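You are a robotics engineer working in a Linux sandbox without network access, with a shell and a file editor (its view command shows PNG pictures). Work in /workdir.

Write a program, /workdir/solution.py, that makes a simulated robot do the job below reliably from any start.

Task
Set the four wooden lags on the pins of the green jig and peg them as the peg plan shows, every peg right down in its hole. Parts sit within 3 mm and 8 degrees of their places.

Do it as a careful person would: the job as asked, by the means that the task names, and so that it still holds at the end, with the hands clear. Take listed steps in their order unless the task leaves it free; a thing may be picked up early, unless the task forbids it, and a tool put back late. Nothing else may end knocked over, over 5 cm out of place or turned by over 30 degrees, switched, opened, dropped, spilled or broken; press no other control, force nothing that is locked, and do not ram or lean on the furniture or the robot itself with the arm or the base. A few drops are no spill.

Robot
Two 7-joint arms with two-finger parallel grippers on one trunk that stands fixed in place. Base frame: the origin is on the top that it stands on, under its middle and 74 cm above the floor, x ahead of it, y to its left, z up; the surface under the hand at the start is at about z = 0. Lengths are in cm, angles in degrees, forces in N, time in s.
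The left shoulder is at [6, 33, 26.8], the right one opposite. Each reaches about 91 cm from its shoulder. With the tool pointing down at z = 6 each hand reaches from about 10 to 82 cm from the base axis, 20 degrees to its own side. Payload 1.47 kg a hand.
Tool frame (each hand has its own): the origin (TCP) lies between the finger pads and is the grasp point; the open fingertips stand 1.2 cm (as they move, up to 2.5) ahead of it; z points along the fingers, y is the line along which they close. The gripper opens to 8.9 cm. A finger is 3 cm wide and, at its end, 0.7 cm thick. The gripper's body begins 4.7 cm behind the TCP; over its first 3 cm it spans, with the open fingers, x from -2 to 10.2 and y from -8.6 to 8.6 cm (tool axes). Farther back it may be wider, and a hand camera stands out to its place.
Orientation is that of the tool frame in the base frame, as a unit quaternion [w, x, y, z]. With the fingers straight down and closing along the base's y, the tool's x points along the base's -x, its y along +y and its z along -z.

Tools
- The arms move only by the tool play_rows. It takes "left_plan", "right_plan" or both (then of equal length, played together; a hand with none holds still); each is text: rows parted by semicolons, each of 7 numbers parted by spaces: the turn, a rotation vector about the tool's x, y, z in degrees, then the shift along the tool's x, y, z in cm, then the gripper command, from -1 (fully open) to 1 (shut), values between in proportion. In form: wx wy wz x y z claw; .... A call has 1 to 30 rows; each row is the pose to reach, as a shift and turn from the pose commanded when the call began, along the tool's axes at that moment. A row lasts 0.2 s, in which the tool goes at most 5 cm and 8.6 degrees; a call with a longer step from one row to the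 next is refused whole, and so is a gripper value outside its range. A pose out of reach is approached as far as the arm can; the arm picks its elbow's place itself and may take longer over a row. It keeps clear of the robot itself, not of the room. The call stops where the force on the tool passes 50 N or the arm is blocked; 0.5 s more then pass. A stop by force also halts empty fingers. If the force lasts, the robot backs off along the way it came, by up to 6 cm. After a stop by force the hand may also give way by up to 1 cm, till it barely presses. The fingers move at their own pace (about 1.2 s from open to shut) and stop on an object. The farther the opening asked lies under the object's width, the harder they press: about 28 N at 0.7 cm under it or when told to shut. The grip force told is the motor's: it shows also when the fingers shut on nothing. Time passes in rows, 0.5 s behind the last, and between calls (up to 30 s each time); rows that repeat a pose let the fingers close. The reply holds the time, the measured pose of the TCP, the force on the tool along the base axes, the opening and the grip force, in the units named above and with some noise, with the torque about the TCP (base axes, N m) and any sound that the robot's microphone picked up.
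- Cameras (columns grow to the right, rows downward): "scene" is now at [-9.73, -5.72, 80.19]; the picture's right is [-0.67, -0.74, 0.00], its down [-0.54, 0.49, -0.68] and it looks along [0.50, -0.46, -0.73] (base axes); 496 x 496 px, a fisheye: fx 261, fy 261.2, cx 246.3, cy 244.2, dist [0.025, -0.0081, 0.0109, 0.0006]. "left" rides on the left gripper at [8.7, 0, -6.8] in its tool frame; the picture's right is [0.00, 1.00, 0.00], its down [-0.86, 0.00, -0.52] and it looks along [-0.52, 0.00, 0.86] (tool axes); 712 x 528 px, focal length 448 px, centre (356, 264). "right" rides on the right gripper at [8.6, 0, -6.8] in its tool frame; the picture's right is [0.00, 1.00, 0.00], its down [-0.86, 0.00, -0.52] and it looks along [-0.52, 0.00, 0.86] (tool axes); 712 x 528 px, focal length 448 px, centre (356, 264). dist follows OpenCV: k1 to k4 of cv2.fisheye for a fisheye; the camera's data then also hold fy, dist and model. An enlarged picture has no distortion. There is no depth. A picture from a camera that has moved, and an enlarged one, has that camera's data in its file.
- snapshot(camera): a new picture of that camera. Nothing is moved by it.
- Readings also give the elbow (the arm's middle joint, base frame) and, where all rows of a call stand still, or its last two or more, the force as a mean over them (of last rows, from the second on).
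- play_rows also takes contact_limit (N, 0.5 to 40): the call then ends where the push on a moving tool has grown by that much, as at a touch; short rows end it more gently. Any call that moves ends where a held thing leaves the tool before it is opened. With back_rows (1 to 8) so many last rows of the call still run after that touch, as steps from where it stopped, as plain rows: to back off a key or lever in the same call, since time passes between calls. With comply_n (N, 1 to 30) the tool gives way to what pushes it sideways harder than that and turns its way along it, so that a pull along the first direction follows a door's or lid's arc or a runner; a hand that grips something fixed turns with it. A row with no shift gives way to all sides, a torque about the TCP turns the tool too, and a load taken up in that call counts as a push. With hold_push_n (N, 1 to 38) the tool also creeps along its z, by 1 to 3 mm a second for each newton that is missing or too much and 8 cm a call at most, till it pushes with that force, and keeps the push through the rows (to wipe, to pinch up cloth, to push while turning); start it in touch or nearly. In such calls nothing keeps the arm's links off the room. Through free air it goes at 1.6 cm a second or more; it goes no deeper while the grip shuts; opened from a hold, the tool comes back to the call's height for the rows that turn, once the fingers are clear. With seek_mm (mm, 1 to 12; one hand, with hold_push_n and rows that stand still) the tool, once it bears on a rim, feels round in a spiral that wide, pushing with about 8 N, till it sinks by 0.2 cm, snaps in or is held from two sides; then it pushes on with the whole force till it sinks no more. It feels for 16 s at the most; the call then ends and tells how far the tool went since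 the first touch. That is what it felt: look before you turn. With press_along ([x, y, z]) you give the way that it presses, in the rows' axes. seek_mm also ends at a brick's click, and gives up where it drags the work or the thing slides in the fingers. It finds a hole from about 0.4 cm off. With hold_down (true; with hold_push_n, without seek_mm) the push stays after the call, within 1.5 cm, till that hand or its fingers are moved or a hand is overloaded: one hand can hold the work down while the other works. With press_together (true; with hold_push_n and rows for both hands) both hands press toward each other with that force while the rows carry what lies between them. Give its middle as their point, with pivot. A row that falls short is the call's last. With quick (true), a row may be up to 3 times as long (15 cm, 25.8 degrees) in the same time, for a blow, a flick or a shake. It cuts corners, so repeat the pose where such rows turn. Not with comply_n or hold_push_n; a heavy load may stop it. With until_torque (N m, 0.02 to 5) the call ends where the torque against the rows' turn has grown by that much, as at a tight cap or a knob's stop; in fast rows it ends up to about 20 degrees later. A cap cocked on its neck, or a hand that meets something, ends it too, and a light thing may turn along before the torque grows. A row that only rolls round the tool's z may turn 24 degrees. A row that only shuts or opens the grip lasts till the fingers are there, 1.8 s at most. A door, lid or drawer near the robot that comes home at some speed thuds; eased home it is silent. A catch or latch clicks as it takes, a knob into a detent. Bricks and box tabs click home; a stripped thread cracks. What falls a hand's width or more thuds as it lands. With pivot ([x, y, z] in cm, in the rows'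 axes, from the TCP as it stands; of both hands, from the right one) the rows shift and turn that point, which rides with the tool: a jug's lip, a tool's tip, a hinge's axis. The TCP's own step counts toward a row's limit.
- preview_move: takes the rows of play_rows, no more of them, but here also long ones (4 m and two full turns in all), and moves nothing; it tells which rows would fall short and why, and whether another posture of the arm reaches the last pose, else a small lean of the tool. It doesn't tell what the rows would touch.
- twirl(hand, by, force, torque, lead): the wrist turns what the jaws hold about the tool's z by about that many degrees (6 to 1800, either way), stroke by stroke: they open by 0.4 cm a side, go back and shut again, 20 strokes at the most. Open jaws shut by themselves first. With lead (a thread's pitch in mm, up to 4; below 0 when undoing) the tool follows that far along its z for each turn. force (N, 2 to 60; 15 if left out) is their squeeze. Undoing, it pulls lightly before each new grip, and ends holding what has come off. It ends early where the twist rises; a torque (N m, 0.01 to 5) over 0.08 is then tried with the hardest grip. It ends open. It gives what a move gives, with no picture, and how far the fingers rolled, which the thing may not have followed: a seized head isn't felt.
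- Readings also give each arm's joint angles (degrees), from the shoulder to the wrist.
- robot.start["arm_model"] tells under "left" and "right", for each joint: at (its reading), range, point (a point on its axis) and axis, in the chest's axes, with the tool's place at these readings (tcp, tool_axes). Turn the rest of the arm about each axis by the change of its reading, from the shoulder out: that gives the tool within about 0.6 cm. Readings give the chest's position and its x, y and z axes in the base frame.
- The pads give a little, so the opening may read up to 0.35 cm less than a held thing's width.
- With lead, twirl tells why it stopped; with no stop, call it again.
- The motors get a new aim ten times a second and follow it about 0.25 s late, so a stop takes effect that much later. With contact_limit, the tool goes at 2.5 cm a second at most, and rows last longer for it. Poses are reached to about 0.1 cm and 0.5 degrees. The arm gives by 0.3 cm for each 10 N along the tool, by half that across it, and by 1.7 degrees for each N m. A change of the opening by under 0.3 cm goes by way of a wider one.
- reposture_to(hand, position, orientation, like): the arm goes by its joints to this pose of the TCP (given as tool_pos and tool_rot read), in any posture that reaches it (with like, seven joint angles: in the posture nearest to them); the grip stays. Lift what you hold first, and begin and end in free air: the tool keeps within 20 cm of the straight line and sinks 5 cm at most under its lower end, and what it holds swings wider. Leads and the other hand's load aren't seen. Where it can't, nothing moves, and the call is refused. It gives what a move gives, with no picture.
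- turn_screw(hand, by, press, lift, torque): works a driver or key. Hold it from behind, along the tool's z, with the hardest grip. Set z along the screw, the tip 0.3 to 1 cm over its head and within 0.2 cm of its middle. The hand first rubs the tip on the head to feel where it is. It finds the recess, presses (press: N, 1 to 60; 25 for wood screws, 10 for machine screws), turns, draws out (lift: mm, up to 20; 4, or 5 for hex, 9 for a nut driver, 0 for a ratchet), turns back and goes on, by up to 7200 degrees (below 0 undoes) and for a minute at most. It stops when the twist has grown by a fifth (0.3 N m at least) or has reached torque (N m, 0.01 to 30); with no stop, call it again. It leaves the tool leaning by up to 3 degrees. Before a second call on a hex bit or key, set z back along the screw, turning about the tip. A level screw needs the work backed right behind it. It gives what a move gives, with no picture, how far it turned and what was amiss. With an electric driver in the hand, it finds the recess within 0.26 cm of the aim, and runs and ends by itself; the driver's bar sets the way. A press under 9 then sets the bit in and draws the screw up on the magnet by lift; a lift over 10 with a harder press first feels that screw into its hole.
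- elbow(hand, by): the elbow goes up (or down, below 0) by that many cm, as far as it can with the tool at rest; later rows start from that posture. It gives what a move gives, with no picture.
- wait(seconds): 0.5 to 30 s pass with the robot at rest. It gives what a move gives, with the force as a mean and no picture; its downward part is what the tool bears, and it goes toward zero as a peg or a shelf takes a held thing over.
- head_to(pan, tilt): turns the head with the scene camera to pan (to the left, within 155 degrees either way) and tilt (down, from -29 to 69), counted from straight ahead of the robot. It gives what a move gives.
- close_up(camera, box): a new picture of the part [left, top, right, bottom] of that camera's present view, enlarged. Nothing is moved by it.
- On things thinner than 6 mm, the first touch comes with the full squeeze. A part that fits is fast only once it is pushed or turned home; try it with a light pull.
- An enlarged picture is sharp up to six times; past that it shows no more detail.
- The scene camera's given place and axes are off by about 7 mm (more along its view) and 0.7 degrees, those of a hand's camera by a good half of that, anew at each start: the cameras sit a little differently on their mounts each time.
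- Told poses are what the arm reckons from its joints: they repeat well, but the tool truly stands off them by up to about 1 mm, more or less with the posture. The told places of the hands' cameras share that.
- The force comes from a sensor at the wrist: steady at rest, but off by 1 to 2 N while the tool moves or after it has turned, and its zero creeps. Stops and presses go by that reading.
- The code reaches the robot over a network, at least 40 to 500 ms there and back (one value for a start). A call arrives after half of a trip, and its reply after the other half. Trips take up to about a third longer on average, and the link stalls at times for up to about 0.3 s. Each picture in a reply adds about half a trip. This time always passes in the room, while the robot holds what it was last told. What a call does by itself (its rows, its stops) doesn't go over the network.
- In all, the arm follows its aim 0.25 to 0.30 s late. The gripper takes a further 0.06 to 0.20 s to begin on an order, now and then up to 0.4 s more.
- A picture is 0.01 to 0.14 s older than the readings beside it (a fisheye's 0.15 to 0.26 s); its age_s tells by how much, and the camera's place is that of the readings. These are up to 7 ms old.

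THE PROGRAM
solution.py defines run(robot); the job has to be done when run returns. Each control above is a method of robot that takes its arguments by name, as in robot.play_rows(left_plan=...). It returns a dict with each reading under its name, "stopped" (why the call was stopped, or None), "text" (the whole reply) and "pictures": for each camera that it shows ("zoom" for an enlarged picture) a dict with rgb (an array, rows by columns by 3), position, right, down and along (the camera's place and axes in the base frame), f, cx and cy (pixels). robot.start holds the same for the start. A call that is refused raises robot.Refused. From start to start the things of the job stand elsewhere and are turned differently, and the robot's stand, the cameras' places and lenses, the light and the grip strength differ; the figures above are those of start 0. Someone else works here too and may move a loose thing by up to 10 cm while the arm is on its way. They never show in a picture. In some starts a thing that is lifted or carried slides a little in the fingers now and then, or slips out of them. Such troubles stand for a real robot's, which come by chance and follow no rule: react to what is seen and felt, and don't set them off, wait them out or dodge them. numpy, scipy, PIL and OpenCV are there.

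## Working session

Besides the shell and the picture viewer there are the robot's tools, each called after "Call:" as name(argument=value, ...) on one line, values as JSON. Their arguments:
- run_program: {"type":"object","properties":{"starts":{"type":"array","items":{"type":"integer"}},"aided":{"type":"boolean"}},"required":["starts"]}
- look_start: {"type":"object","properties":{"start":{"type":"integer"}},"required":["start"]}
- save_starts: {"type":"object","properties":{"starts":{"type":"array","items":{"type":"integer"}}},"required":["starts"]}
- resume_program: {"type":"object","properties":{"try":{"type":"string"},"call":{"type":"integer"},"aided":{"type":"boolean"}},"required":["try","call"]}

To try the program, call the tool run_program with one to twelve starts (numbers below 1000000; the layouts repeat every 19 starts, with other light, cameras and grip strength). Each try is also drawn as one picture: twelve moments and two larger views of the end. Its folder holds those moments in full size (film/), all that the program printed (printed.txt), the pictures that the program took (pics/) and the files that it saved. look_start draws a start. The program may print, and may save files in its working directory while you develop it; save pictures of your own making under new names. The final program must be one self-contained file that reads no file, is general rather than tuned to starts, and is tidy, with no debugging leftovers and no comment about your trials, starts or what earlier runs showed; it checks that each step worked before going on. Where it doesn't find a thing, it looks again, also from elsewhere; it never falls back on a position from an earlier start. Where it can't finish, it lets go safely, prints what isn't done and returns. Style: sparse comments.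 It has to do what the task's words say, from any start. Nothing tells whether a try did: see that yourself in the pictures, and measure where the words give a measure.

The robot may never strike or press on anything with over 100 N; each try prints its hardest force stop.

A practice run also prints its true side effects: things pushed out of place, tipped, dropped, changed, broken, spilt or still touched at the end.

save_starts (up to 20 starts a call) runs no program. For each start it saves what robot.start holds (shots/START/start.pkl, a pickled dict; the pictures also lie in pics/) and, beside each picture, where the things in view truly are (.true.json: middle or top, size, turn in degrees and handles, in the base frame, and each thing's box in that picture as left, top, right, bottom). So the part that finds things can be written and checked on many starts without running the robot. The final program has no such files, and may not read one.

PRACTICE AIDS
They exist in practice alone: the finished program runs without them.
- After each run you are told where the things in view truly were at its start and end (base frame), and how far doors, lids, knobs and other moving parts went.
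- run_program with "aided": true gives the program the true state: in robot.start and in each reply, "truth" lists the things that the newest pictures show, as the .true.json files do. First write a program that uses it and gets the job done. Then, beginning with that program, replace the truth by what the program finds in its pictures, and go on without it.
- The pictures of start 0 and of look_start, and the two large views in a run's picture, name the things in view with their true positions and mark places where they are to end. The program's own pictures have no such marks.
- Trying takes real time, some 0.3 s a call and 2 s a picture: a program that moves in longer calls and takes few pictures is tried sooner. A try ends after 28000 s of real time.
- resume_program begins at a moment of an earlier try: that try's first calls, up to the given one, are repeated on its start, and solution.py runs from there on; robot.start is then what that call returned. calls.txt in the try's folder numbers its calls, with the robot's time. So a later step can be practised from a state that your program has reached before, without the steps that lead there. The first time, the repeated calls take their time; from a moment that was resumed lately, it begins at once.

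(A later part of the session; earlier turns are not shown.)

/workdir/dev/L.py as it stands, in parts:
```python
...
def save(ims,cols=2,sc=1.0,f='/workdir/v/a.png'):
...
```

Call:
run_program(starts=[182,183,184,185,186,187,188,189,190,191,192,193])

```text
start 182: the program ran to its end; ended at 500 s after 289 calls; force stops 0; side effects: none; picture: runs/038_start182/film.png
truly, at the start (base frame, cm): dobby lag middle [10.6, -15.5, 0.7], turned -105.0 degrees; black peg middle [13.0, -50.5, 2.2], turned -90.0 degrees; black peg middle [13.0, -54.5, 2.2], turned -90.0 degrees; black peg middle [4.0, -50.4, 1.7], turned -83.0 degrees; red peg middle [29.0, -54.5, 2.2], turned -90.0 degrees; dobby lag middle [18.8, -6.3, 0.7], turned -88.0 degrees; black peg middle [17.0, -50.5, 2.2], turned -90.0 degrees; black peg middle [17.0, -54.5, 2.2], turned -90.0 degrees; black peg middle [17.0, -58.5, 2.2], turned -90.0 degrees; dobby lag middle [24.3, -4.8, 0.7], turned -93.0 degrees; black peg middle [21.0, -50.5, 2.2], turned -90.0 degrees; black peg middle [21.0, -54.5, 2.2], turned -90.0 degrees; black peg middle [21.0, -58.5, 2.2], turned -90.0 degrees; dobby lag middle [36.3, -3.7, 0.7], turned -106.0 degrees; black peg middle [25.0, -50.5, 2.2], turned -90.0 degrees; black peg middle [25.0, -54.5, 2.2], turned -90.0 degrees
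truly, at the end (base frame, cm): dobby lag middle [29.3, -33.0, 2.3], turned 90.0 degrees; black peg middle [21.0, -28.3, 3.4], turned -10.0 degrees; black peg middle [25.2, -30.6, 3.4], turned 4.0 degrees; black peg middle [16.6, -26.0, 3.4], turned 64.0 degrees; red peg middle [16.6, -39.9, 3.4], turned -120.0 degrees; dobby lag middle [25.1, -33.0, 2.3], turned -90.0 degrees; black peg middle [20.9, -30.7, 3.4], turned -50.0 degrees; black peg middle [25.1, -35.2, 3.4], turned -30.0 degrees; black peg middle [29.3, -26.0, 3.4], turned -13.0 degrees; dobby lag middle [20.9, -33.0, 2.3], turned -90.0 degrees; black peg middle [16.6, -28.3, 3.4], turned -50.0 degrees; black peg middle [25.2, -32.9, 3.4], turned -80.0 degrees; black peg middle [29.3, -32.9, 3.4], turned -80.0 degrees; dobby lag middle [16.6, -33.0, 2.3], turned -90.0 degrees; black peg middle [16.6, -35.2, 3.4], turned 10.0 degrees; black peg middle [21.0, -37.5, 3.4], turned -50.0 degrees
truly, parts that move: mailer right front ear turns from 90 (shut) to 0 (open) degrees: -0 at the start, -0 to -0 on the way, -0 at the end
All lags are on their pins and pegged as the plan shows.

start 183: the program ran to its end; ended at 490 s after 303 calls; force stops 0; side effects: none; picture: runs/038_start183/film.png
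truly, at the start (base frame, cm): dobby lag middle [10.0, -13.8, 0.7], turned -108.0 degrees; black peg middle [13.0, -60.5, 2.2], turned -90.0 degrees; black peg middle [13.0, -64.5, 2.2], turned -90.0 degrees; black peg middle [13.0, -68.5, 2.2], turned -90.0 degrees; red peg middle [29.0, -64.5, 2.2], turned -90.0 degrees; dobby lag middle [18.9, -18.0, 0.7], turned -92.0 degrees; black peg middle [17.0, -60.5, 2.2], turned -90.0 degrees; black peg middle [17.0, -64.5, 2.2], turned -90.0 degrees; black peg middle [17.0, -68.5, 2.2], turned -90.0 degrees; dobby lag middle [24.0, -16.5, 0.7], turned -90.0 degrees; black peg middle [21.0, -60.5, 2.2], turned -90.0 degrees; black peg middle [21.0, -64.5, 2.2], turned -90.0 degrees; black peg middle [21.0, -68.5, 2.2], turned -90.0 degrees; dobby lag middle [29.8, -12.0, 0.7], turned -92.0 degrees; black peg middle [25.0, -60.5, 2.2], turned -90.0 degrees; black peg middle [25.0, -64.5, 2.2], turned -90.0 degrees
truly, at the end (base frame, cm): dobby lag middle [20.8, -43.1, 2.3], turned 90.0 degrees; black peg middle [16.6, -45.3, 3.4], turned -60.0 degrees; black peg middle [25.0, -43.1, 3.4], turned -50.0 degrees; black peg middle [29.2, -47.5, 3.4], turned -90.0 degrees; red peg middle [16.6, -49.9, 3.4], turned -71.0 degrees; dobby lag middle [25.0, -43.1, 2.3], turned 90.0 degrees; black peg middle [20.8, -38.5, 3.4], turned -50.0 degrees; black peg middle [20.8, -47.7, 3.4], turned -60.0 degrees; black peg middle [29.2, -42.9, 3.4], turned -40.0 degrees; dobby lag middle [29.2, -43.0, 2.3], turned -90.0 degrees; black peg middle [16.7, -36.1, 3.4], turned -100.0 degrees; black peg middle [20.8, -40.7, 3.4], turned -51.0 degrees; black peg middle [25.0, -45.3, 3.4], turned -40.0 degrees; dobby lag middle [16.6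, -43.0, 2.3], turned 90.0 degrees; black peg middle [16.6, -38.4, 3.4], turned -51.0 degrees; black peg middle [25.0, -40.8, 3.4], turned -10.0 degrees
truly, parts that move: mailer right front ear turns from 90 (shut) to 0 (open) degrees: -0 at the start, -0 to -0 on the way, -0 at the end; mailer right side turns from 90 (shut) to 0 (open) degrees: 0 at the start, 0 to 0 on the way, 0 at the end; mailer inner wall turns from 90 (shut) to 0 (open) degrees: 0 at the start, 0 to 0 on the way, 0 at the end; mailer wall top turns from 90 (shut) to 0 (open) degrees: -0 at the start, -0 to -0 on the way, -0 at the end; mailer front wall turns from 90 (shut) to 0 (open) degrees: -0 at the start, -0 to -0 on the way, -0 at the end
Setback: the part slipped out of the fingers.
All lags are on their pins and pegged as the plan shows.

start 184: the program ran to its end; ended at 394 s after 278 calls; force stops 0; side effects: none; picture: runs/038_start184/film.png
truly, at the start (base frame, cm): dobby lag middle [11.9, -7.8, 0.7], turned -101.0 degrees; black peg middle [13.0, -50.5, 2.2], turned -90.0 degrees; black peg middle [13.0, -54.5, 2.2], turned -90.0 degrees; black peg middle [13.0, -58.5, 2.2], turned -90.0 degrees; red peg middle [29.0, -54.5, 2.2], turned -90.0 degrees; dobby lag middle [18.8, -7.6, 0.7], turned -89.0 degrees; black peg middle [17.0, -50.5, 2.2], turned -90.0 degrees; black peg middle [17.0, -54.5, 2.2], turned -90.0 degrees; black peg middle [17.0, -58.5, 2.2], turned -90.0 degrees; dobby lag middle [24.0, -5.2, 0.7], turned -91.0 degrees; black peg middle [21.0, -50.5, 2.2], turned -90.0 degrees; black peg middle [21.0, -54.5, 2.2], turned -90.0 degrees; black peg middle [21.0, -58.5, 2.2], turned -90.0 degrees; dobby lag middle [39.5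, -5.7, 0.7], turned -124.0 degrees; black peg middle [25.0, -50.5, 2.2], turned -90.0 degrees; black peg middle [25.0, -54.5, 2.2], turned -90.0 degrees
truly, at the end (base frame, cm): dobby lag middle [29.3, -32.9, 2.3], turned 90.0 degrees; black peg middle [20.9, -30.6, 3.4], turned -30.0 degrees; black peg middle [25.1, -30.6, 3.4], turned -20.0 degrees; black peg middle [29.4, -26.0, 3.4], turned -10.0 degrees; red peg middle [16.7, -39.9, 3.4], turned -150.0 degrees; dobby lag middle [20.9, -32.9, 2.3], turned -90.0 degrees; black peg middle [16.7, -26.1, 3.4], turned -30.0 degrees; black peg middle [25.1, -32.9, 3.4], turned -70.0 degrees; black peg middle [29.4, -37.5, 3.4], turned -70.0 degrees; dobby lag middle [16.7, -33.0, 2.3], turned -90.0 degrees; black peg middle [16.8, -28.4, 3.4], turned -70.0 degrees; black peg middle [21.0, -37.5, 3.4], turned -90.0 degrees; black peg middle [29.4, -32.9, 3.4], turned -80.0 degrees; dobby lag middle [25.1, -33.0, 2.3], turned -90.0 degrees; black peg middle [16.8, -35.3, 3.4], turned -130.0 degrees; black peg middle [20.9, -28.3, 3.4], turned -10.0 degrees
truly, parts that move: mailer right side turns from 90 (shut) to 0 (open) degrees: 0 at the start, 0 to 0 on the way, 0 at the end
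All lags are on their pins and pegged as the plan shows.

start 185: the program ran to its end; ended at 431 s after 291 calls; force stops 0; side effects: none; picture: runs/038_start185/film.png
truly, at the start (base frame, cm): dobby lag middle [11.2, -3.0, 0.7], turned 76.0 degrees; black peg middle [13.0, -50.5, 2.2], turned -90.0 degrees; black peg middle [13.0, -54.5, 2.2], turned -90.0 degrees; black peg middle [2.8, -57.6, 1.7], turned -83.0 degrees; red peg middle [29.0, -54.5, 2.2], turned -90.0 degrees; dobby lag middle [18.0, -6.5, 0.7], turned -90.0 degrees; black peg middle [17.0, -50.5, 2.2], turned -90.0 degrees; black peg middle [17.0, -54.5, 2.2], turned -90.0 degrees; black peg middle [17.0, -58.5, 2.2], turned -90.0 degrees; dobby lag middle [23.7, 0.3, 0.7], turned 94.0 degrees; black peg middle [21.0, -50.5, 2.2], turned -90.0 degrees; black peg middle [21.0, -54.5, 2.2], turned -90.0 degrees; black peg middle [21.0, -58.5, 2.2], turned -90.0 degrees; dobby lag middle [32.6, -2.6, 0.7], turned -110.0 degrees; black peg middle [25.0, -50.5, 2.2], turned -90.0 degrees; black peg middle [25.0, -54.5, 2.2], turned -90.0 degrees
truly, at the end (base frame, cm): dobby lag middle [29.3, -33.0, 2.3], turned -90.0 degrees; black peg middle [21.0, -28.3, 3.4], turned -10.0 degrees; black peg middle [25.2, -30.6, 3.4], turned -20.0 degrees; black peg middle [16.7, -26.1, 3.4], turned 72.0 degrees; red peg middle [16.8, -39.9, 3.4], turned -180.0 degrees; dobby lag middle [20.9, -33.0, 2.3], turned -90.0 degrees; black peg middle [20.9, -30.6, 3.4], turned -50.0 degrees; black peg middle [25.2, -35.2, 3.4], turned -30.0 degrees; black peg middle [29.4, -26.0, 3.4], turned -10.0 degrees; dobby lag middle [16.7, -33.0, 2.3], turned 90.0 degrees; black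 peg middle [16.7, -28.4, 3.4], turned -49.0 degrees; black peg middle [25.2, -32.9, 3.4], turned -80.0 degrees; black peg middle [29.4, -37.5, 3.4], turned -100.0 degrees; dobby lag middle [25.1, -32.9, 2.3], turned -90.0 degrees; black peg middle [16.7, -35.3, 3.4], turned 0.0 degrees; black peg middle [21.0, -37.5, 3.4], turned -100.0 degrees
truly, parts that move: mailer right front ear turns from 90 (shut) to 0 (open) degrees: -0 at the start, -0 to -0 on the way, -0 at the end; mailer right side turns from 90 (shut) to 0 (open) degrees: 0 at the start, 0 to 0 on the way, 0 at the end; mailer inner wall turns from 90 (shut) to 0 (open) degrees: 0 at the start, 0 to 0 on the way, 0 at the end; mailer wall top turns from 90 (shut) to 0 (open) degrees: -0 at the start, -0 to -0 on the way, -0 at the end; mailer front wall turns from 90 (shut) to 0 (open) degrees: -0 at the start, -0 to -0 on the way, -0 at the end
All lags are on their pins and pegged as the plan shows.

start 186: the program ran to its end; ended at 544 s after 345 calls; force stops 0; side effects: none; picture: runs/038_start186/film.png
truly, at the start (base frame, cm): dobby lag middle [9.1, -15.0, 0.7], turned -111.0 degrees; black peg middle [13.0, -60.5, 2.2], turned -90.0 degrees; black peg middle [13.0, -64.5, 2.2], turned -90.0 degrees; black peg middle [13.0, -68.5, 2.2], turned -90.0 degrees; red peg middle [29.0, -64.5, 2.2], turned -90.0 degrees; dobby lag middle [19.2, -16.0, 0.7], turned -92.0 degrees; black peg middle [17.0, -60.5, 2.2], turned -90.0 degrees; black peg middle [17.0, -64.5, 2.2], turned -90.0 degrees; black peg middle [17.0, -68.5, 2.2], turned -90.0 degrees; dobby lag middle [24.8, -17.5, 0.7], turned -89.0 degrees; black peg middle [22.8, -57.2, 1.7], turned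 95.0 degrees; black peg middle [21.0, -64.5, 2.2], turned -90.0 degrees; black peg middle [21.0, -68.5, 2.2], turned -90.0 degrees; dobby lag middle [30.8, -18.3, 0.7], turned -88.0 degrees; black peg middle [25.0, -60.5, 2.2], turned -90.0 degrees; black peg middle [25.0, -64.5, 2.2], turned -90.0 degrees
truly, at the end (base frame, cm): dobby lag middle [20.9, -43.0, 2.3], turned 90.0 degrees; black peg middle [16.7, -45.2, 3.4], turned -110.0 degrees; black peg middle [25.1, -43.0, 3.4], turned -50.0 degrees; black peg middle [29.3, -47.7, 3.4], turned -70.0 degrees; red peg middle [16.7, -49.8, 3.4], turned -71.0 degrees; dobby lag middle [29.3, -43.1, 2.3], turned 90.0 degrees; black peg middle [20.9, -38.4, 3.4], turned -90.0 degrees; black peg middle [20.9, -47.7, 3.4], turned -60.0 degrees; black peg middle [29.4, -43.1, 3.4], turned -50.0 degrees; dobby lag middle [16.7, -43.0, 2.3], turned 90.0 degrees; black peg middle [16.7, -38.3, 3.4], turned 43.0 degrees; black peg middle [25.1, -40.7, 3.4], turned -29.0 degrees; black peg middle [25.1, -45.3, 3.4], turned -40.0 degrees; dobby lag middle [25.1, -43.0, 2.3], turned -90.0 degrees; black peg middle [16.7, -36.0, 3.4], turned -70.0 degrees; black peg middle [20.9, -40.7, 3.4], turned -20.0 degrees
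truly, parts that move: mailer right side turns from 90 (shut) to 0 (open) degrees: 0 at the start, 0 to 0 on the way, 0 at the end; mailer inner wall turns from 90 (shut) to 0 (open) degrees: 0 at the start, 0 to 0 on the way, 0 at the end; mailer right front ear turns from 90 (shut) to 0 (open) degrees: -0 at the start, -0 to -0 on the way, -0 at the end
Setback: the lag is not where it was.
Setback: the part slipped out of the fingers.
All lags are on their pins and pegged as the plan shows.

start 187: the program ran to its end; ended at 435 s after 282 calls; force stops 0; side effects: none; picture: runs/038_start187/film.png
truly, at the start (base frame, cm): dobby lag middle [9.8, -16.9, 0.7], turned -89.0 degrees; black peg middle [13.0, -60.5, 2.2], turned -90.0 degrees; black peg middle [13.0, -64.5, 2.2], turned -90.0 degrees; black peg middle [13.0, -68.5, 2.2], turned -90.0 degrees; red peg middle [29.0, -64.5, 2.2], turned -90.0 degrees; dobby lag middle [15.8, -16.7, 0.7], turned -82.0 degrees; black peg middle [17.0, -60.5, 2.2], turned -90.0 degrees; black peg middle [17.0, -64.5, 2.2], turned -90.0 degrees; black peg middle [17.0, -68.5, 2.2], turned -90.0 degrees; dobby lag middle [24.3, -16.9, 0.7], turned -98.0 degrees; black peg middle [21.0, -60.5, 2.2], turned -90.0 degrees; black peg middle [21.0, -64.5, 2.2], turned -90.0 degrees; black peg middle [21.0, -68.5, 2.2], turned -90.0 degrees; dobby lag middle [31.2, -18.0, 0.7], turned -96.0 degrees; black peg middle [25.0, -60.5, 2.2], turned -90.0 degrees; black peg middle [25.0, -64.5, 2.2], turned -90.0 degrees
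truly, at the end (base frame, cm): dobby lag middle [29.3, -43.1, 2.3], turned -90.0 degrees; black peg middle [16.7, -45.3, 3.4], turned -60.0 degrees; black peg middle [25.1, -43.1, 3.4], turned -50.0 degrees; black peg middle [29.3, -47.7, 3.4], turned -68.0 degrees; red peg middle [16.7, -49.9, 3.4], turned -70.0 degrees; dobby lag middle [20.9, -43.1, 2.3], turned 90.0 degrees; black peg middle [20.9, -38.4, 3.4], turned -60.0 degrees; black peg middle [20.9, -47.6, 3.4], turned -70.0 degrees; black peg middle [29.4, -43.1, 3.4], turned -30.0 degrees; dobby lag middle [25.1, -43.1, 2.3], turned 90.0 degrees; black peg middle [16.7, -38.4, 3.4], turned -20.0 degrees; black peg middle [25.1, -40.8, 3.4], turned -34.0 degrees; black peg middle [29.3, -36.2, 3.4], turned -30.0 degrees; dobby lag middle [16.7, -43.0, 2.3], turned -90.0 degrees; black peg middle [16.7, -36.1, 3.4], turned -150.0 degrees; black peg middle [20.9, -40.8, 3.4], turned -20.0 degrees
truly, parts that move: mailer right front ear turns from 90 (shut) to 0 (open) degrees: -0 at the start, -0 to -0 on the way, -0 at the end; mailer right side turns from 90 (shut) to 0 (open) degrees: 0 at the start, 0 to 0 on the way, 0 at the end; mailer inner wall turns from 90 (shut) to 0 (open) degrees: 0 at the start, 0 to 0 on the way, 0 at the end; mailer wall top turns from 90 (shut) to 0 (open) degrees: -0 at the start, -0 to -0 on the way, -0 at the end
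All lags are on their pins and pegged as the plan shows.

start 188: the program ran to its end; ended at 481 s after 291 calls; force stops 0; side effects: none; picture: runs/038_start188/film.png
truly, at the start (base frame, cm): dobby lag middle [7.6, -15.0, 0.7], turned -82.0 degrees; black peg middle [13.0, -50.5, 2.2], turned -90.0 degrees; black peg middle [13.0, -54.5, 2.2], turned -90.0 degrees; black peg middle [2.8, -58.3, 1.7], turned -152.0 degrees; red peg middle [29.0, -54.5, 2.2], turned -90.0 degrees; dobby lag middle [17.8, -7.7, 0.7], turned -88.0 degrees; black peg middle [17.0, -50.5, 2.2], turned -90.0 degrees; black peg middle [17.0, -54.5, 2.2], turned -90.0 degrees; black peg middle [17.0, -58.5, 2.2], turned -90.0 degrees; dobby lag middle [24.7, -4.4, 0.7], turned 91.0 degrees; black peg middle [21.0, -50.5, 2.2], turned -90.0 degrees; black peg middle [21.0, -54.5, 2.2], turned -90.0 degrees; black peg middle [21.0, -58.5, 2.2], turned -90.0 degrees; dobby lag middle [29.6, -7.1, 0.7], turned -88.0 degrees; black peg middle [25.0, -50.5, 2.2], turned -90.0 degrees; black peg middle [25.0, -54.5, 2.2], turned -90.0 degrees
truly, at the end (base frame, cm): dobby lag middle [29.3, -32.9, 2.3], turned -90.0 degrees; black peg middle [20.9, -28.4, 3.4], turned -10.0 degrees; black peg middle [25.0, -30.6, 3.4], turned -20.0 degrees; black peg middle [16.7, -26.0, 3.4], turned -120.0 degrees; red peg middle [16.8, -39.8, 3.4], turned -90.0 degrees; dobby lag middle [25.1, -33.0, 2.3], turned -90.0 degrees; black peg middle [20.9, -30.7, 3.4], turned -50.0 degrees; black peg middle [25.0, -35.3, 3.4], turned -30.0 degrees; black peg middle [29.3, -26.0, 3.4], turned -11.0 degrees; dobby lag middle [20.9, -33.0, 2.3], turned 90.0 degrees; black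 peg middle [16.7, -28.3, 3.4], turned -50.0 degrees; black peg middle [25.0, -33.0, 3.4], turned -80.0 degrees; black peg middle [29.3, -32.9, 3.4], turned -80.0 degrees; dobby lag middle [16.7, -33.0, 2.3], turned -90.0 degrees; black peg middle [16.8, -35.2, 3.4], turned -120.0 degrees; black peg middle [21.0, -37.5, 3.4], turned -50.0 degrees
All lags are on their pins and pegged as the plan shows.

start 189: the program ran to its end; ended at 427 s after 278 calls; force stops 0; side effects: none; picture: runs/038_start189/film.png
truly, at the start (base frame, cm): dobby lag middle [10.3, -6.3, 0.7], turned -85.0 degrees; black peg middle [13.0, -50.5, 2.2], turned -90.0 degrees; black peg middle [13.0, -54.5, 2.2], turned -90.0 degrees; black peg middle [13.0, -58.5, 2.2], turned -90.0 degrees; dobby lag middle [18.8, -4.3, 0.7], turned -88.0 degrees; black peg middle [17.0, -50.5, 2.2], turned -90.0 degrees; black peg middle [17.0, -54.5, 2.2], turned -90.0 degrees; black peg middle [17.0, -58.5, 2.2], turned -90.0 degrees; dobby lag middle [25.1, -3.9, 0.7], turned -90.0 degrees; black peg middle [21.0, -50.5, 2.2], turned -90.0 degrees; black peg middle [21.0, -54.5, 2.2], turned -90.0 degrees; black peg middle [21.0, -58.5, 2.2], turned -90.0 degrees; dobby lag middle [31.6, -2.3, 0.7], turned -92.0 degrees; black peg middle [25.0, -50.5, 2.2], turned -90.0 degrees; black peg middle [25.0, -54.5, 2.2], turned -90.0 degrees; black peg middle [25.0, -58.5, 2.2], turned -90.0 degrees
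truly, at the end (base frame, cm): dobby lag middle [29.3, -32.9, 2.3], turned -90.0 degrees; black peg middle [20.9, -30.6, 3.4], turned -30.0 degrees; black peg middle [25.0, -35.2, 3.4], turned -30.0 degrees; black peg middle [29.4, -26.0, 3.4], turned -11.0 degrees; red peg middle [16.7, -39.8, 3.4], turned -120.0 degrees; dobby lag middle [25.1, -32.9, 2.3], turned -90.0 degrees; black peg middle [16.7, -26.1, 3.4], turned -30.0 degrees; black peg middle [25.0, -32.9, 3.4], turned -50.0 degrees; black peg middle [29.4, -37.5, 3.4], turned -70.0 degrees; dobby lag middle [20.9, -32.9, 2.3], turned -90.0 degrees; black peg middle [16.7, -28.3, 3.4], turned -70.0 degrees; black peg middle [21.0, -37.5, 3.4], turned -90.0 degrees; black peg middle [25.1, -30.6, 3.4], turned -70.0 degrees; dobby lag middle [16.7, -33.0, 2.3], turned -90.0 degrees; black peg middle [16.7, -35.2, 3.4], turned -131.0 degrees; black peg middle [20.9, -28.3, 3.4], turned -10.0 degrees
truly, parts that move: mailer right front ear turns from 90 (shut) to 0 (open) degrees: -0 at the start, -0 to -0 on the way, -0 at the end; mailer right side turns from 90 (shut) to 0 (open) degrees: 0 at the start, 0 to 0 on the way, 0 at the end
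All lags are on their pins and pegged as the plan shows.

start 190: the program ran to its end; ended at 436 s after 281 calls; force stops 0; side effects: none; picture: runs/038_start190/film.png
truly, at the start (base frame, cm): dobby lag middle [8.2, -15.8, 0.7], turned -84.0 degrees; black peg middle [13.0, -60.5, 2.2], turned -90.0 degrees; black peg middle [13.0, -64.5, 2.2], turned -90.0 degrees; black peg middle [13.0, -68.5, 2.2], turned -90.0 degrees; red peg middle [29.0, -64.5, 2.2], turned -90.0 degrees; dobby lag middle [18.1, -14.0, 0.7], turned -93.0 degrees; black peg middle [17.0, -60.5, 2.2], turned -90.0 degrees; black peg middle [17.0, -64.5, 2.2], turned -90.0 degrees; black peg middle [17.0, -68.5, 2.2], turned -90.0 degrees; dobby lag middle [25.7, -18.2, 0.7], turned -91.0 degrees; black peg middle [21.0, -60.5, 2.2], turned -90.0 degrees; black peg middle [21.0, -64.5, 2.2], turned -90.0 degrees; black peg middle [21.0, -68.5, 2.2], turned -90.0 degrees; dobby lag middle [33.9, -24.4, 0.7], turned -72.0 degrees; black peg middle [25.0, -60.5, 2.2], turned -90.0 degrees; black peg middle [25.0, -64.5, 2.2], turned -90.0 degrees
truly, at the end (base frame, cm): dobby lag middle [29.3, -43.0, 2.3], turned -90.0 degrees; black peg middle [16.6, -45.3, 3.4], turned -20.0 degrees; black peg middle [25.0, -43.1, 3.4], turned -50.0 degrees; black peg middle [29.3, -47.6, 3.4], turned -90.0 degrees; red peg middle [16.6, -49.9, 3.4], turned -70.0 degrees; dobby lag middle [25.0, -43.1, 2.3], turned 90.0 degrees; black peg middle [20.8, -38.4, 3.4], turned 10.0 degrees; black peg middle [20.8, -47.7, 3.4], turned -70.0 degrees; black peg middle [29.3, -43.0, 3.4], turned -30.0 degrees; dobby lag middle [20.8, -43.1, 2.3], turned 90.0 degrees; black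 peg middle [16.6, -38.4, 3.4], turned -70.0 degrees; black peg middle [25.0, -40.8, 3.4], turned -40.0 degrees; black peg middle [29.3, -36.1, 3.4], turned -30.0 degrees; dobby lag middle [16.6, -43.0, 2.3], turned -90.0 degrees; black peg middle [16.7, -36.1, 3.4], turned -110.0 degrees; black peg middle [20.8, -40.7, 3.4], turned -20.0 degrees
truly, parts that move: mailer right front ear turns from 90 (shut) to 0 (open) degrees: -0 at the start, -0 to -0 on the way, -0 at the end; mailer right side turns from 90 (shut) to 0 (open) degrees: 0 at the start, 0 to 0 on the way, 0 at the end; mailer inner wall turns from 90 (shut) to 0 (open) degrees: 0 at the start, 0 to 0 on the way, 0 at the end; mailer wall top turns from 90 (shut) to 0 (open) degrees: -0 at the start, -0 to -0 on the way, -0 at the end; mailer front wall turns from 90 (shut) to 0 (open) degrees: -0 at the start, -0 to -0 on the way, -0 at the end
All lags are on their pins and pegged as the plan shows.

start 191: the program ran to its end; ended at 448 s after 277 calls; force stops 0; side effects: none; picture: runs/038_start191/film.png
truly, at the start (base frame, cm): dobby lag middle [11.2, -11.0, 0.7], turned -98.0 degrees; black peg middle [13.0, -50.5, 2.2], turned -90.0 degrees; black peg middle [13.0, -54.5, 2.2], turned -90.0 degrees; black peg middle [13.0, -58.5, 2.2], turned -90.0 degrees; dobby lag middle [18.9, -6.2, 0.7], turned -87.0 degrees; black peg middle [17.0, -50.5, 2.2], turned -90.0 degrees; black peg middle [17.0, -54.5, 2.2], turned -90.0 degrees; black peg middle [17.0, -58.5, 2.2], turned -90.0 degrees; dobby lag middle [24.6, -4.2, 0.7], turned -89.0 degrees; black peg middle [21.0, -50.5, 2.2], turned -90.0 degrees; black peg middle [21.0, -54.5, 2.2], turned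 -90.0 degrees; black peg middle [21.0, -58.5, 2.2], turned -90.0 degrees; dobby lag middle [30.5, -5.8, 0.7], turned -94.0 degrees; black peg middle [25.0, -50.5, 2.2], turned -90.0 degrees; black peg middle [25.0, -58.5, 2.2], turned -90.0 degrees; blue cap middle [5.0, -70.5, 0.7], turned -90.0 degrees
truly, at the end (base frame, cm): dobby lag middle [29.3, -33.0, 2.3], turned -90.0 degrees; black peg middle [20.9, -30.7, 3.4], turned -30.0 degrees; black peg middle [25.1, -35.2, 3.4], turned -29.0 degrees; black peg middle [29.3, -26.1, 3.4], turned -10.0 degrees; red peg middle [16.6, -39.9, 3.4], turned -120.0 degrees; dobby lag middle [25.1, -33.0, 2.3], turned -90.0 degrees; black peg middle [16.7, -26.1, 3.4], turned -31.0 degrees; black peg middle [25.1, -32.9, 3.4], turned -50.0 degrees; black peg middle [29.3, -37.7, 3.4], turned -70.0 degrees; dobby lag middle [20.9, -33.0, 2.3], turned -90.0 degrees; black peg middle [16.7, -35.3, 3.4], turned -140.0 degrees; black peg middle [20.9, -37.5, 3.4], turned -90.0 degrees; black peg middle [25.0, -30.6, 3.4], turned -70.0 degrees; dobby lag middle [16.7, -33.0, 2.3], turned -90.0 degrees; black peg middle [16.6, -28.4, 3.4], turned -80.0 degrees; black peg middle [20.9, -28.3, 3.4], turned -11.0 degrees
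truly, parts that move: mailer right side turns from 90 (shut) to 0 (open) degrees: 0 at the start, 0 to 0 on the way, 0 at the end
All lags are on their pins and pegged as the plan shows.

start 192: the program ran to its end; ended at 445 s after 276 calls; force stops 0; side effects: none; picture: runs/038_start192/film.png
truly, at the start (base frame, cm): dobby lag middle [8.0, -5.2, 0.7], turned -94.0 degrees; black peg middle [13.0, -45.5, 2.2], turned -90.0 degrees; black peg middle [13.0, -49.5, 2.2], turned -90.0 degrees; black peg middle [13.0, -53.5, 2.2], turned -90.0 degrees; red peg middle [29.0, -49.5, 2.2], turned -90.0 degrees; dobby lag middle [18.1, -0.2, 0.7], turned -95.0 degrees; black peg middle [17.0, -45.5, 2.2], turned -90.0 degrees; black peg middle [17.0, -49.5, 2.2], turned -90.0 degrees; black peg middle [17.0, -53.5, 2.2], turned -90.0 degrees; dobby lag middle [23.9, -2.4, 0.7], turned -89.0 degrees; black peg middle [21.0, -45.5, 2.2], turned -90.0 degrees; black peg middle [21.0, -49.5, 2.2], turned -90.0 degrees; black peg middle [21.0, -53.5, 2.2], turned -90.0 degrees; dobby lag middle [29.5, 2.5, 0.7], turned -89.0 degrees; black peg middle [25.0, -45.5, 2.2], turned -90.0 degrees; black peg middle [25.0, -49.5, 2.2], turned -90.0 degrees
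truly, at the end (base frame, cm): dobby lag middle [29.3, -28.0, 2.3], turned 90.0 degrees; black peg middle [16.7, -21.0, 3.4], turned 0.0 degrees; black peg middle [25.1, -27.9, 3.4], turned 0.0 degrees; black peg middle [29.3, -21.1, 3.4], turned -30.0 degrees; red peg middle [16.7, -34.9, 3.4], turned -141.0 degrees; dobby lag middle [20.9, -28.0, 2.3], turned -90.0 degrees; black peg middle [20.8, -32.5, 3.4], turned -50.0 degrees; black peg middle [25.0, -30.3, 3.4], turned -30.0 degrees; black peg middle [29.3, -28.0, 3.4], turned -30.0 degrees; dobby lag middle [16.7, -28.0, 2.3], turned -90.0 degrees; black peg middle [16.7, -23.3, 3.4], turned -30.0 degrees; black peg middle [20.8, -25.6, 3.4], turned -30.0 degrees; black peg middle [25.1, -25.6, 3.4], turned -40.0 degrees; dobby lag middle [25.1, -28.0, 2.3], turned -90.0 degrees; black peg middle [16.7, -30.3, 3.4], turned -120.0 degrees; black peg middle [20.9, -23.3, 3.4], turned -60.0 degrees
truly, parts that move: mailer right front ear turns from 90 (shut) to 0 (open) degrees: -0 at the start, -0 to -0 on the way, -0 at the end
All lags are on their pins and pegged as the plan shows.

start 193: the program ran to its end; ended at 583 s after 335 calls; force stops 0; side effects: none; picture: runs/038_start193/film.png
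truly, at the start (base frame, cm): dobby lag middle [4.1, -16.2, 0.7], turned -94.0 degrees; black peg middle [13.0, -50.5, 2.2], turned -90.0 degrees; black peg middle [13.0, -54.5, 2.2], turned -90.0 degrees; black peg middle [13.0, -58.5, 2.2], turned -90.0 degrees; red peg middle [29.0, -54.5, 2.2], turned -90.0 degrees; dobby lag middle [12.6, -11.5, 0.7], turned -109.0 degrees; black peg middle [17.0, -50.5, 2.2], turned -90.0 degrees; black peg middle [17.0, -54.5, 2.2], turned -90.0 degrees; black peg middle [17.0, -58.5, 2.2], turned -90.0 degrees; dobby lag middle [22.5, -6.7, 0.7], turned -85.0 degrees; black peg middle [21.0, -50.5, 2.2], turned -90.0 degrees; black peg middle [21.0, -54.5, 2.2], turned -90.0 degrees; black peg middle [21.0, -58.5, 2.2], turned -90.0 degrees; dobby lag middle [28.6, -4.9, 0.7], turned 88.0 degrees; black peg middle [25.0, -50.5, 2.2], turned -90.0 degrees; black peg middle [25.0, -54.5, 2.2], turned -90.0 degrees
truly, at the end (base frame, cm): dobby lag middle [29.3, -33.0, 2.3], turned 90.0 degrees; black peg middle [20.9, -30.6, 3.4], turned -30.0 degrees; black peg middle [25.1, -35.2, 3.4], turned -26.0 degrees; black peg middle [29.3, -26.0, 3.4], turned -10.0 degrees; red peg middle [16.6, -39.8, 3.4], turned -90.0 degrees; dobby lag middle [25.1, -32.9, 2.3], turned 90.0 degrees; black peg middle [16.6, -26.0, 3.4], turned -30.0 degrees; black peg middle [25.1, -32.9, 3.4], turned -50.0 degrees; black peg middle [29.3, -37.5, 3.4], turned -70.0 degrees; dobby lag middle [20.9, -32.9, 2.3], turned -90.0 degrees; black peg middle [16.6, -28.4, 3.4], turned 13.0 degrees; black peg middle [20.9, -28.3, 3.4], turned -50.0 degrees; black peg middle [29.3, -32.9, 3.4], turned -43.0 degrees; dobby lag middle [16.7, -33.0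, 2.3], turned 90.0 degrees; black peg middle [16.6, -35.3, 3.4], turned 0.0 degrees; black peg middle [21.0, -37.5, 3.4], turned -50.0 degrees
truly, parts that move: mailer right front ear turns from 90 (shut) to 0 (open) degrees: -0 at the start, -0 to -0 on the way, -0 at the end; mailer right side turns from 90 (shut) to 0 (open) degrees: 0 at the start, 0 to 0 on the way, 0 at the end
Setback: the lag is not where it was.
Setback: the part slipped out of the fingers.
Setback: the part slipped out of the fingers.
All lags are on their pins and pegged as the plan shows.
```

```bash
cd /workdir && python3 - <<'E'
import glob, numpy as np, cv2
from PIL import Image
ims=[]
for s in range(182,194):
    f=sorted(glob.glob(f'runs/038_start{s}/pics/*.png'))[-1]
    im=np.array(Image.open(f).convert('RGB'))[40:520,150:570].copy()
    cv2.putText(im,str(s),(5,25),0,.8,(255,255,0),2); ims.append(im)
rows=[np.hstack(ims[i:i+4]) for i in range(0,12,4)]
Image.fromarray(np.vstack(rows)).save('v/end038.png')
E
grep -c . runs/038_start*/printed.txt; grep -h Setback runs/038_start*/printed.txt | sort | uniq -c; cmp solution.py runs/038_start193/solution.py && echo same; grep -n "^import\|^from" solution.py; grep -n "#" solution.py
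```

```text
runs/038_start182/printed.txt:1
runs/038_start183/printed.txt:2
runs/038_start184/printed.txt:1
runs/038_start185/printed.txt:1
runs/038_start186/printed.txt:3
runs/038_start187/printed.txt:1
runs/038_start188/printed.txt:1
runs/038_start189/printed.txt:1
runs/038_start190/printed.txt:1
runs/038_start191/printed.txt:1
runs/038_start192/printed.txt:1
runs/038_start193/printed.txt:4
      2 Setback: the lag is not where it was.
      4 Setback: the part slipped out of the fingers.
same
7:import contextlib
8:import copy
9:import functools
10:import itertools
11:from collections import namedtuple
12:from dataclasses import dataclass
14:import cv2
15:import numpy as np
16:from numpy.linalg import inv, norm
17:from scipy import ndimage
18:from scipy.optimize import least_squares
19:from scipy.sparse.csgraph import dijkstra
20:from scipy.spatial import cKDTree
21:from scipy.spatial.transform import Rotation
49:# Geometry
205:# The robot
509:# The hand camera
622:# Fitting models to pictures. A model is a list of convex shapes, each with a mix of red, green and
623:# blue that is stronger inside it than around it; some show only from the side that they face.
627:# Free axes of a fit: 0 to 2 are shifts along x, y and z, 3 to 5 turns about them.
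724:# The things of the job: how they look, and how the parts are held
866:# Finding things
1279:# Keeping track of the bench
1428:            # A loose lag may hide one that is seated.
1537:# The job
1564:    # Choosing the next move
1697:    # Handling
```

View /workdir/v/end038.png

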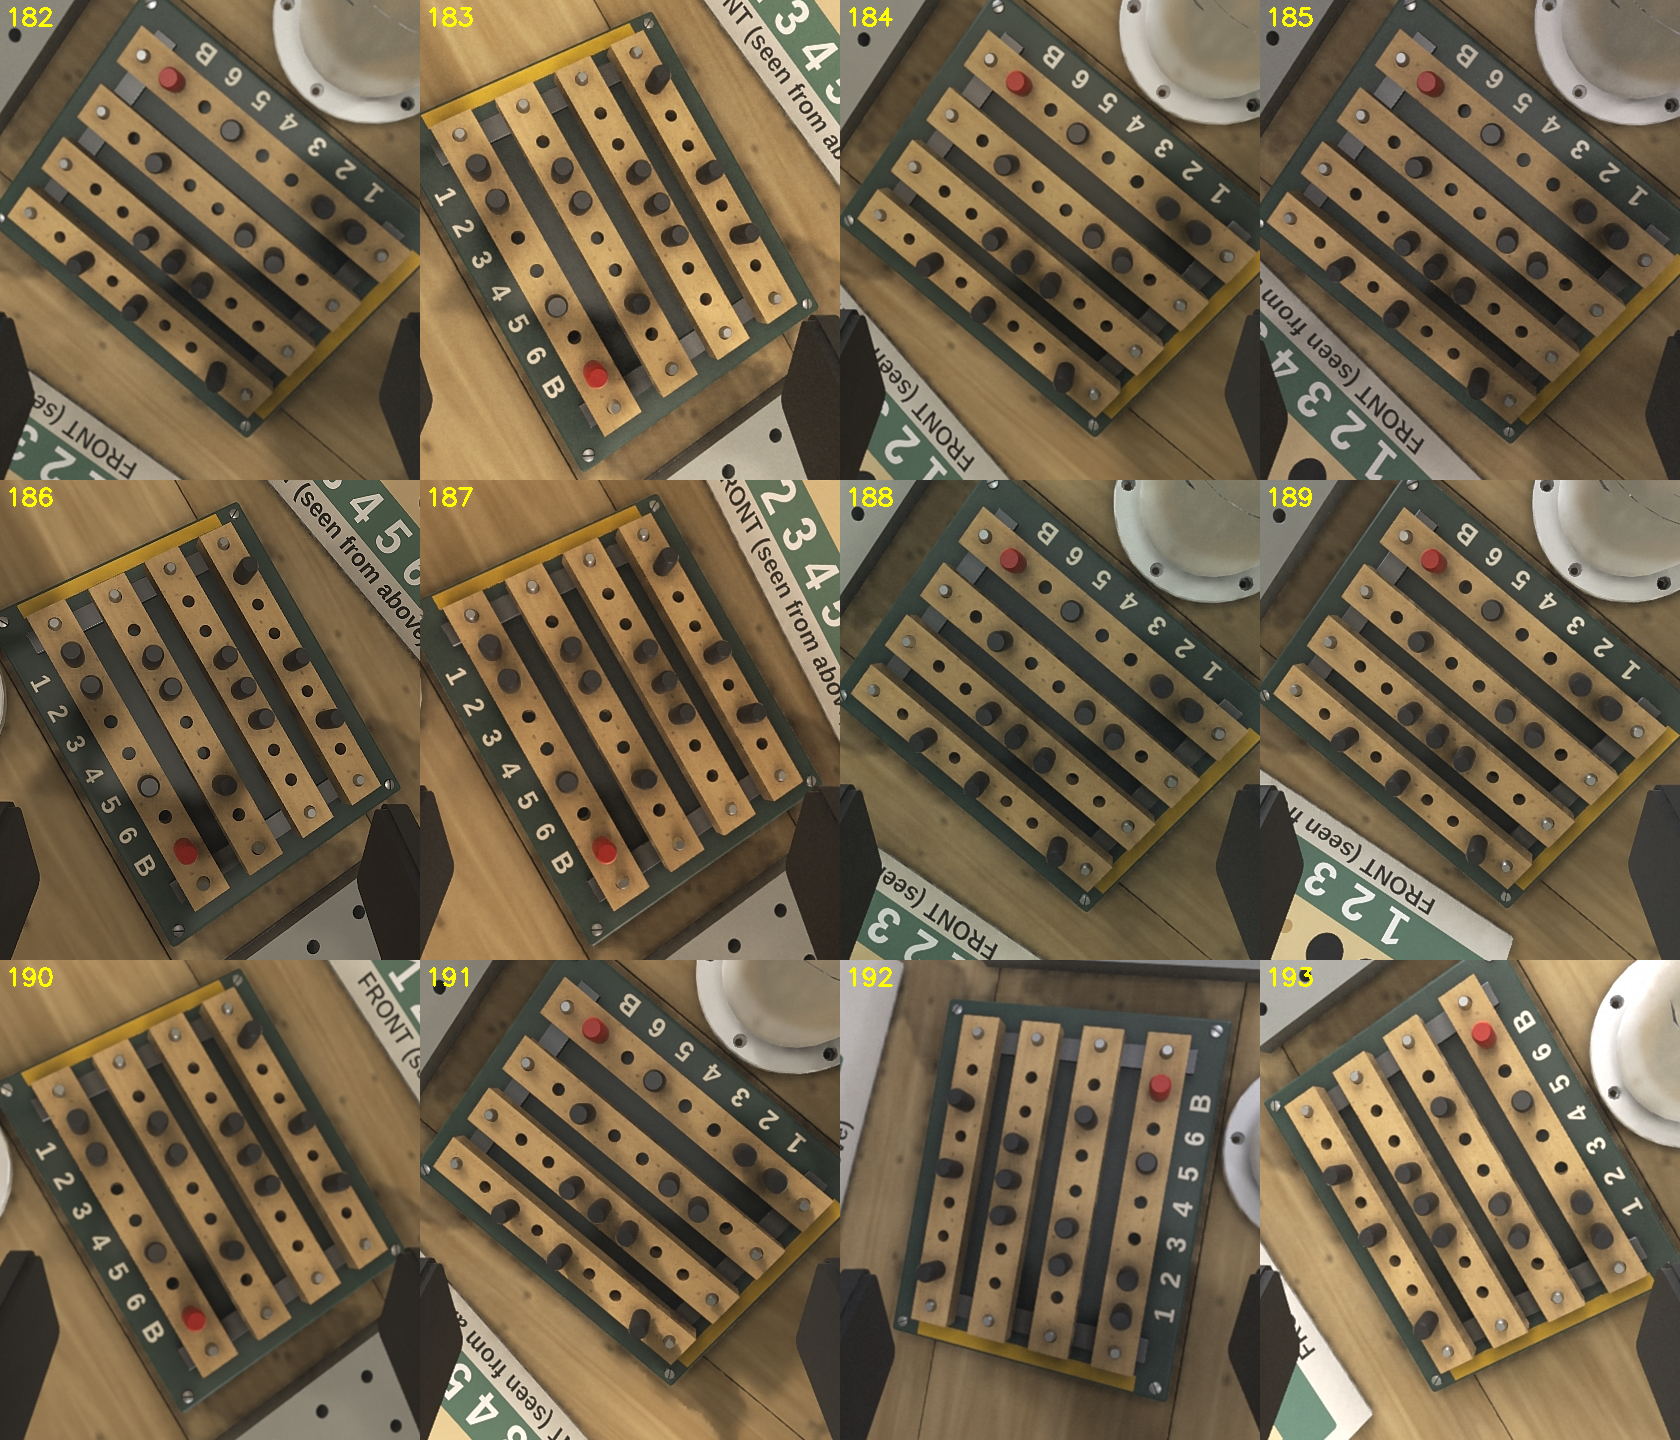

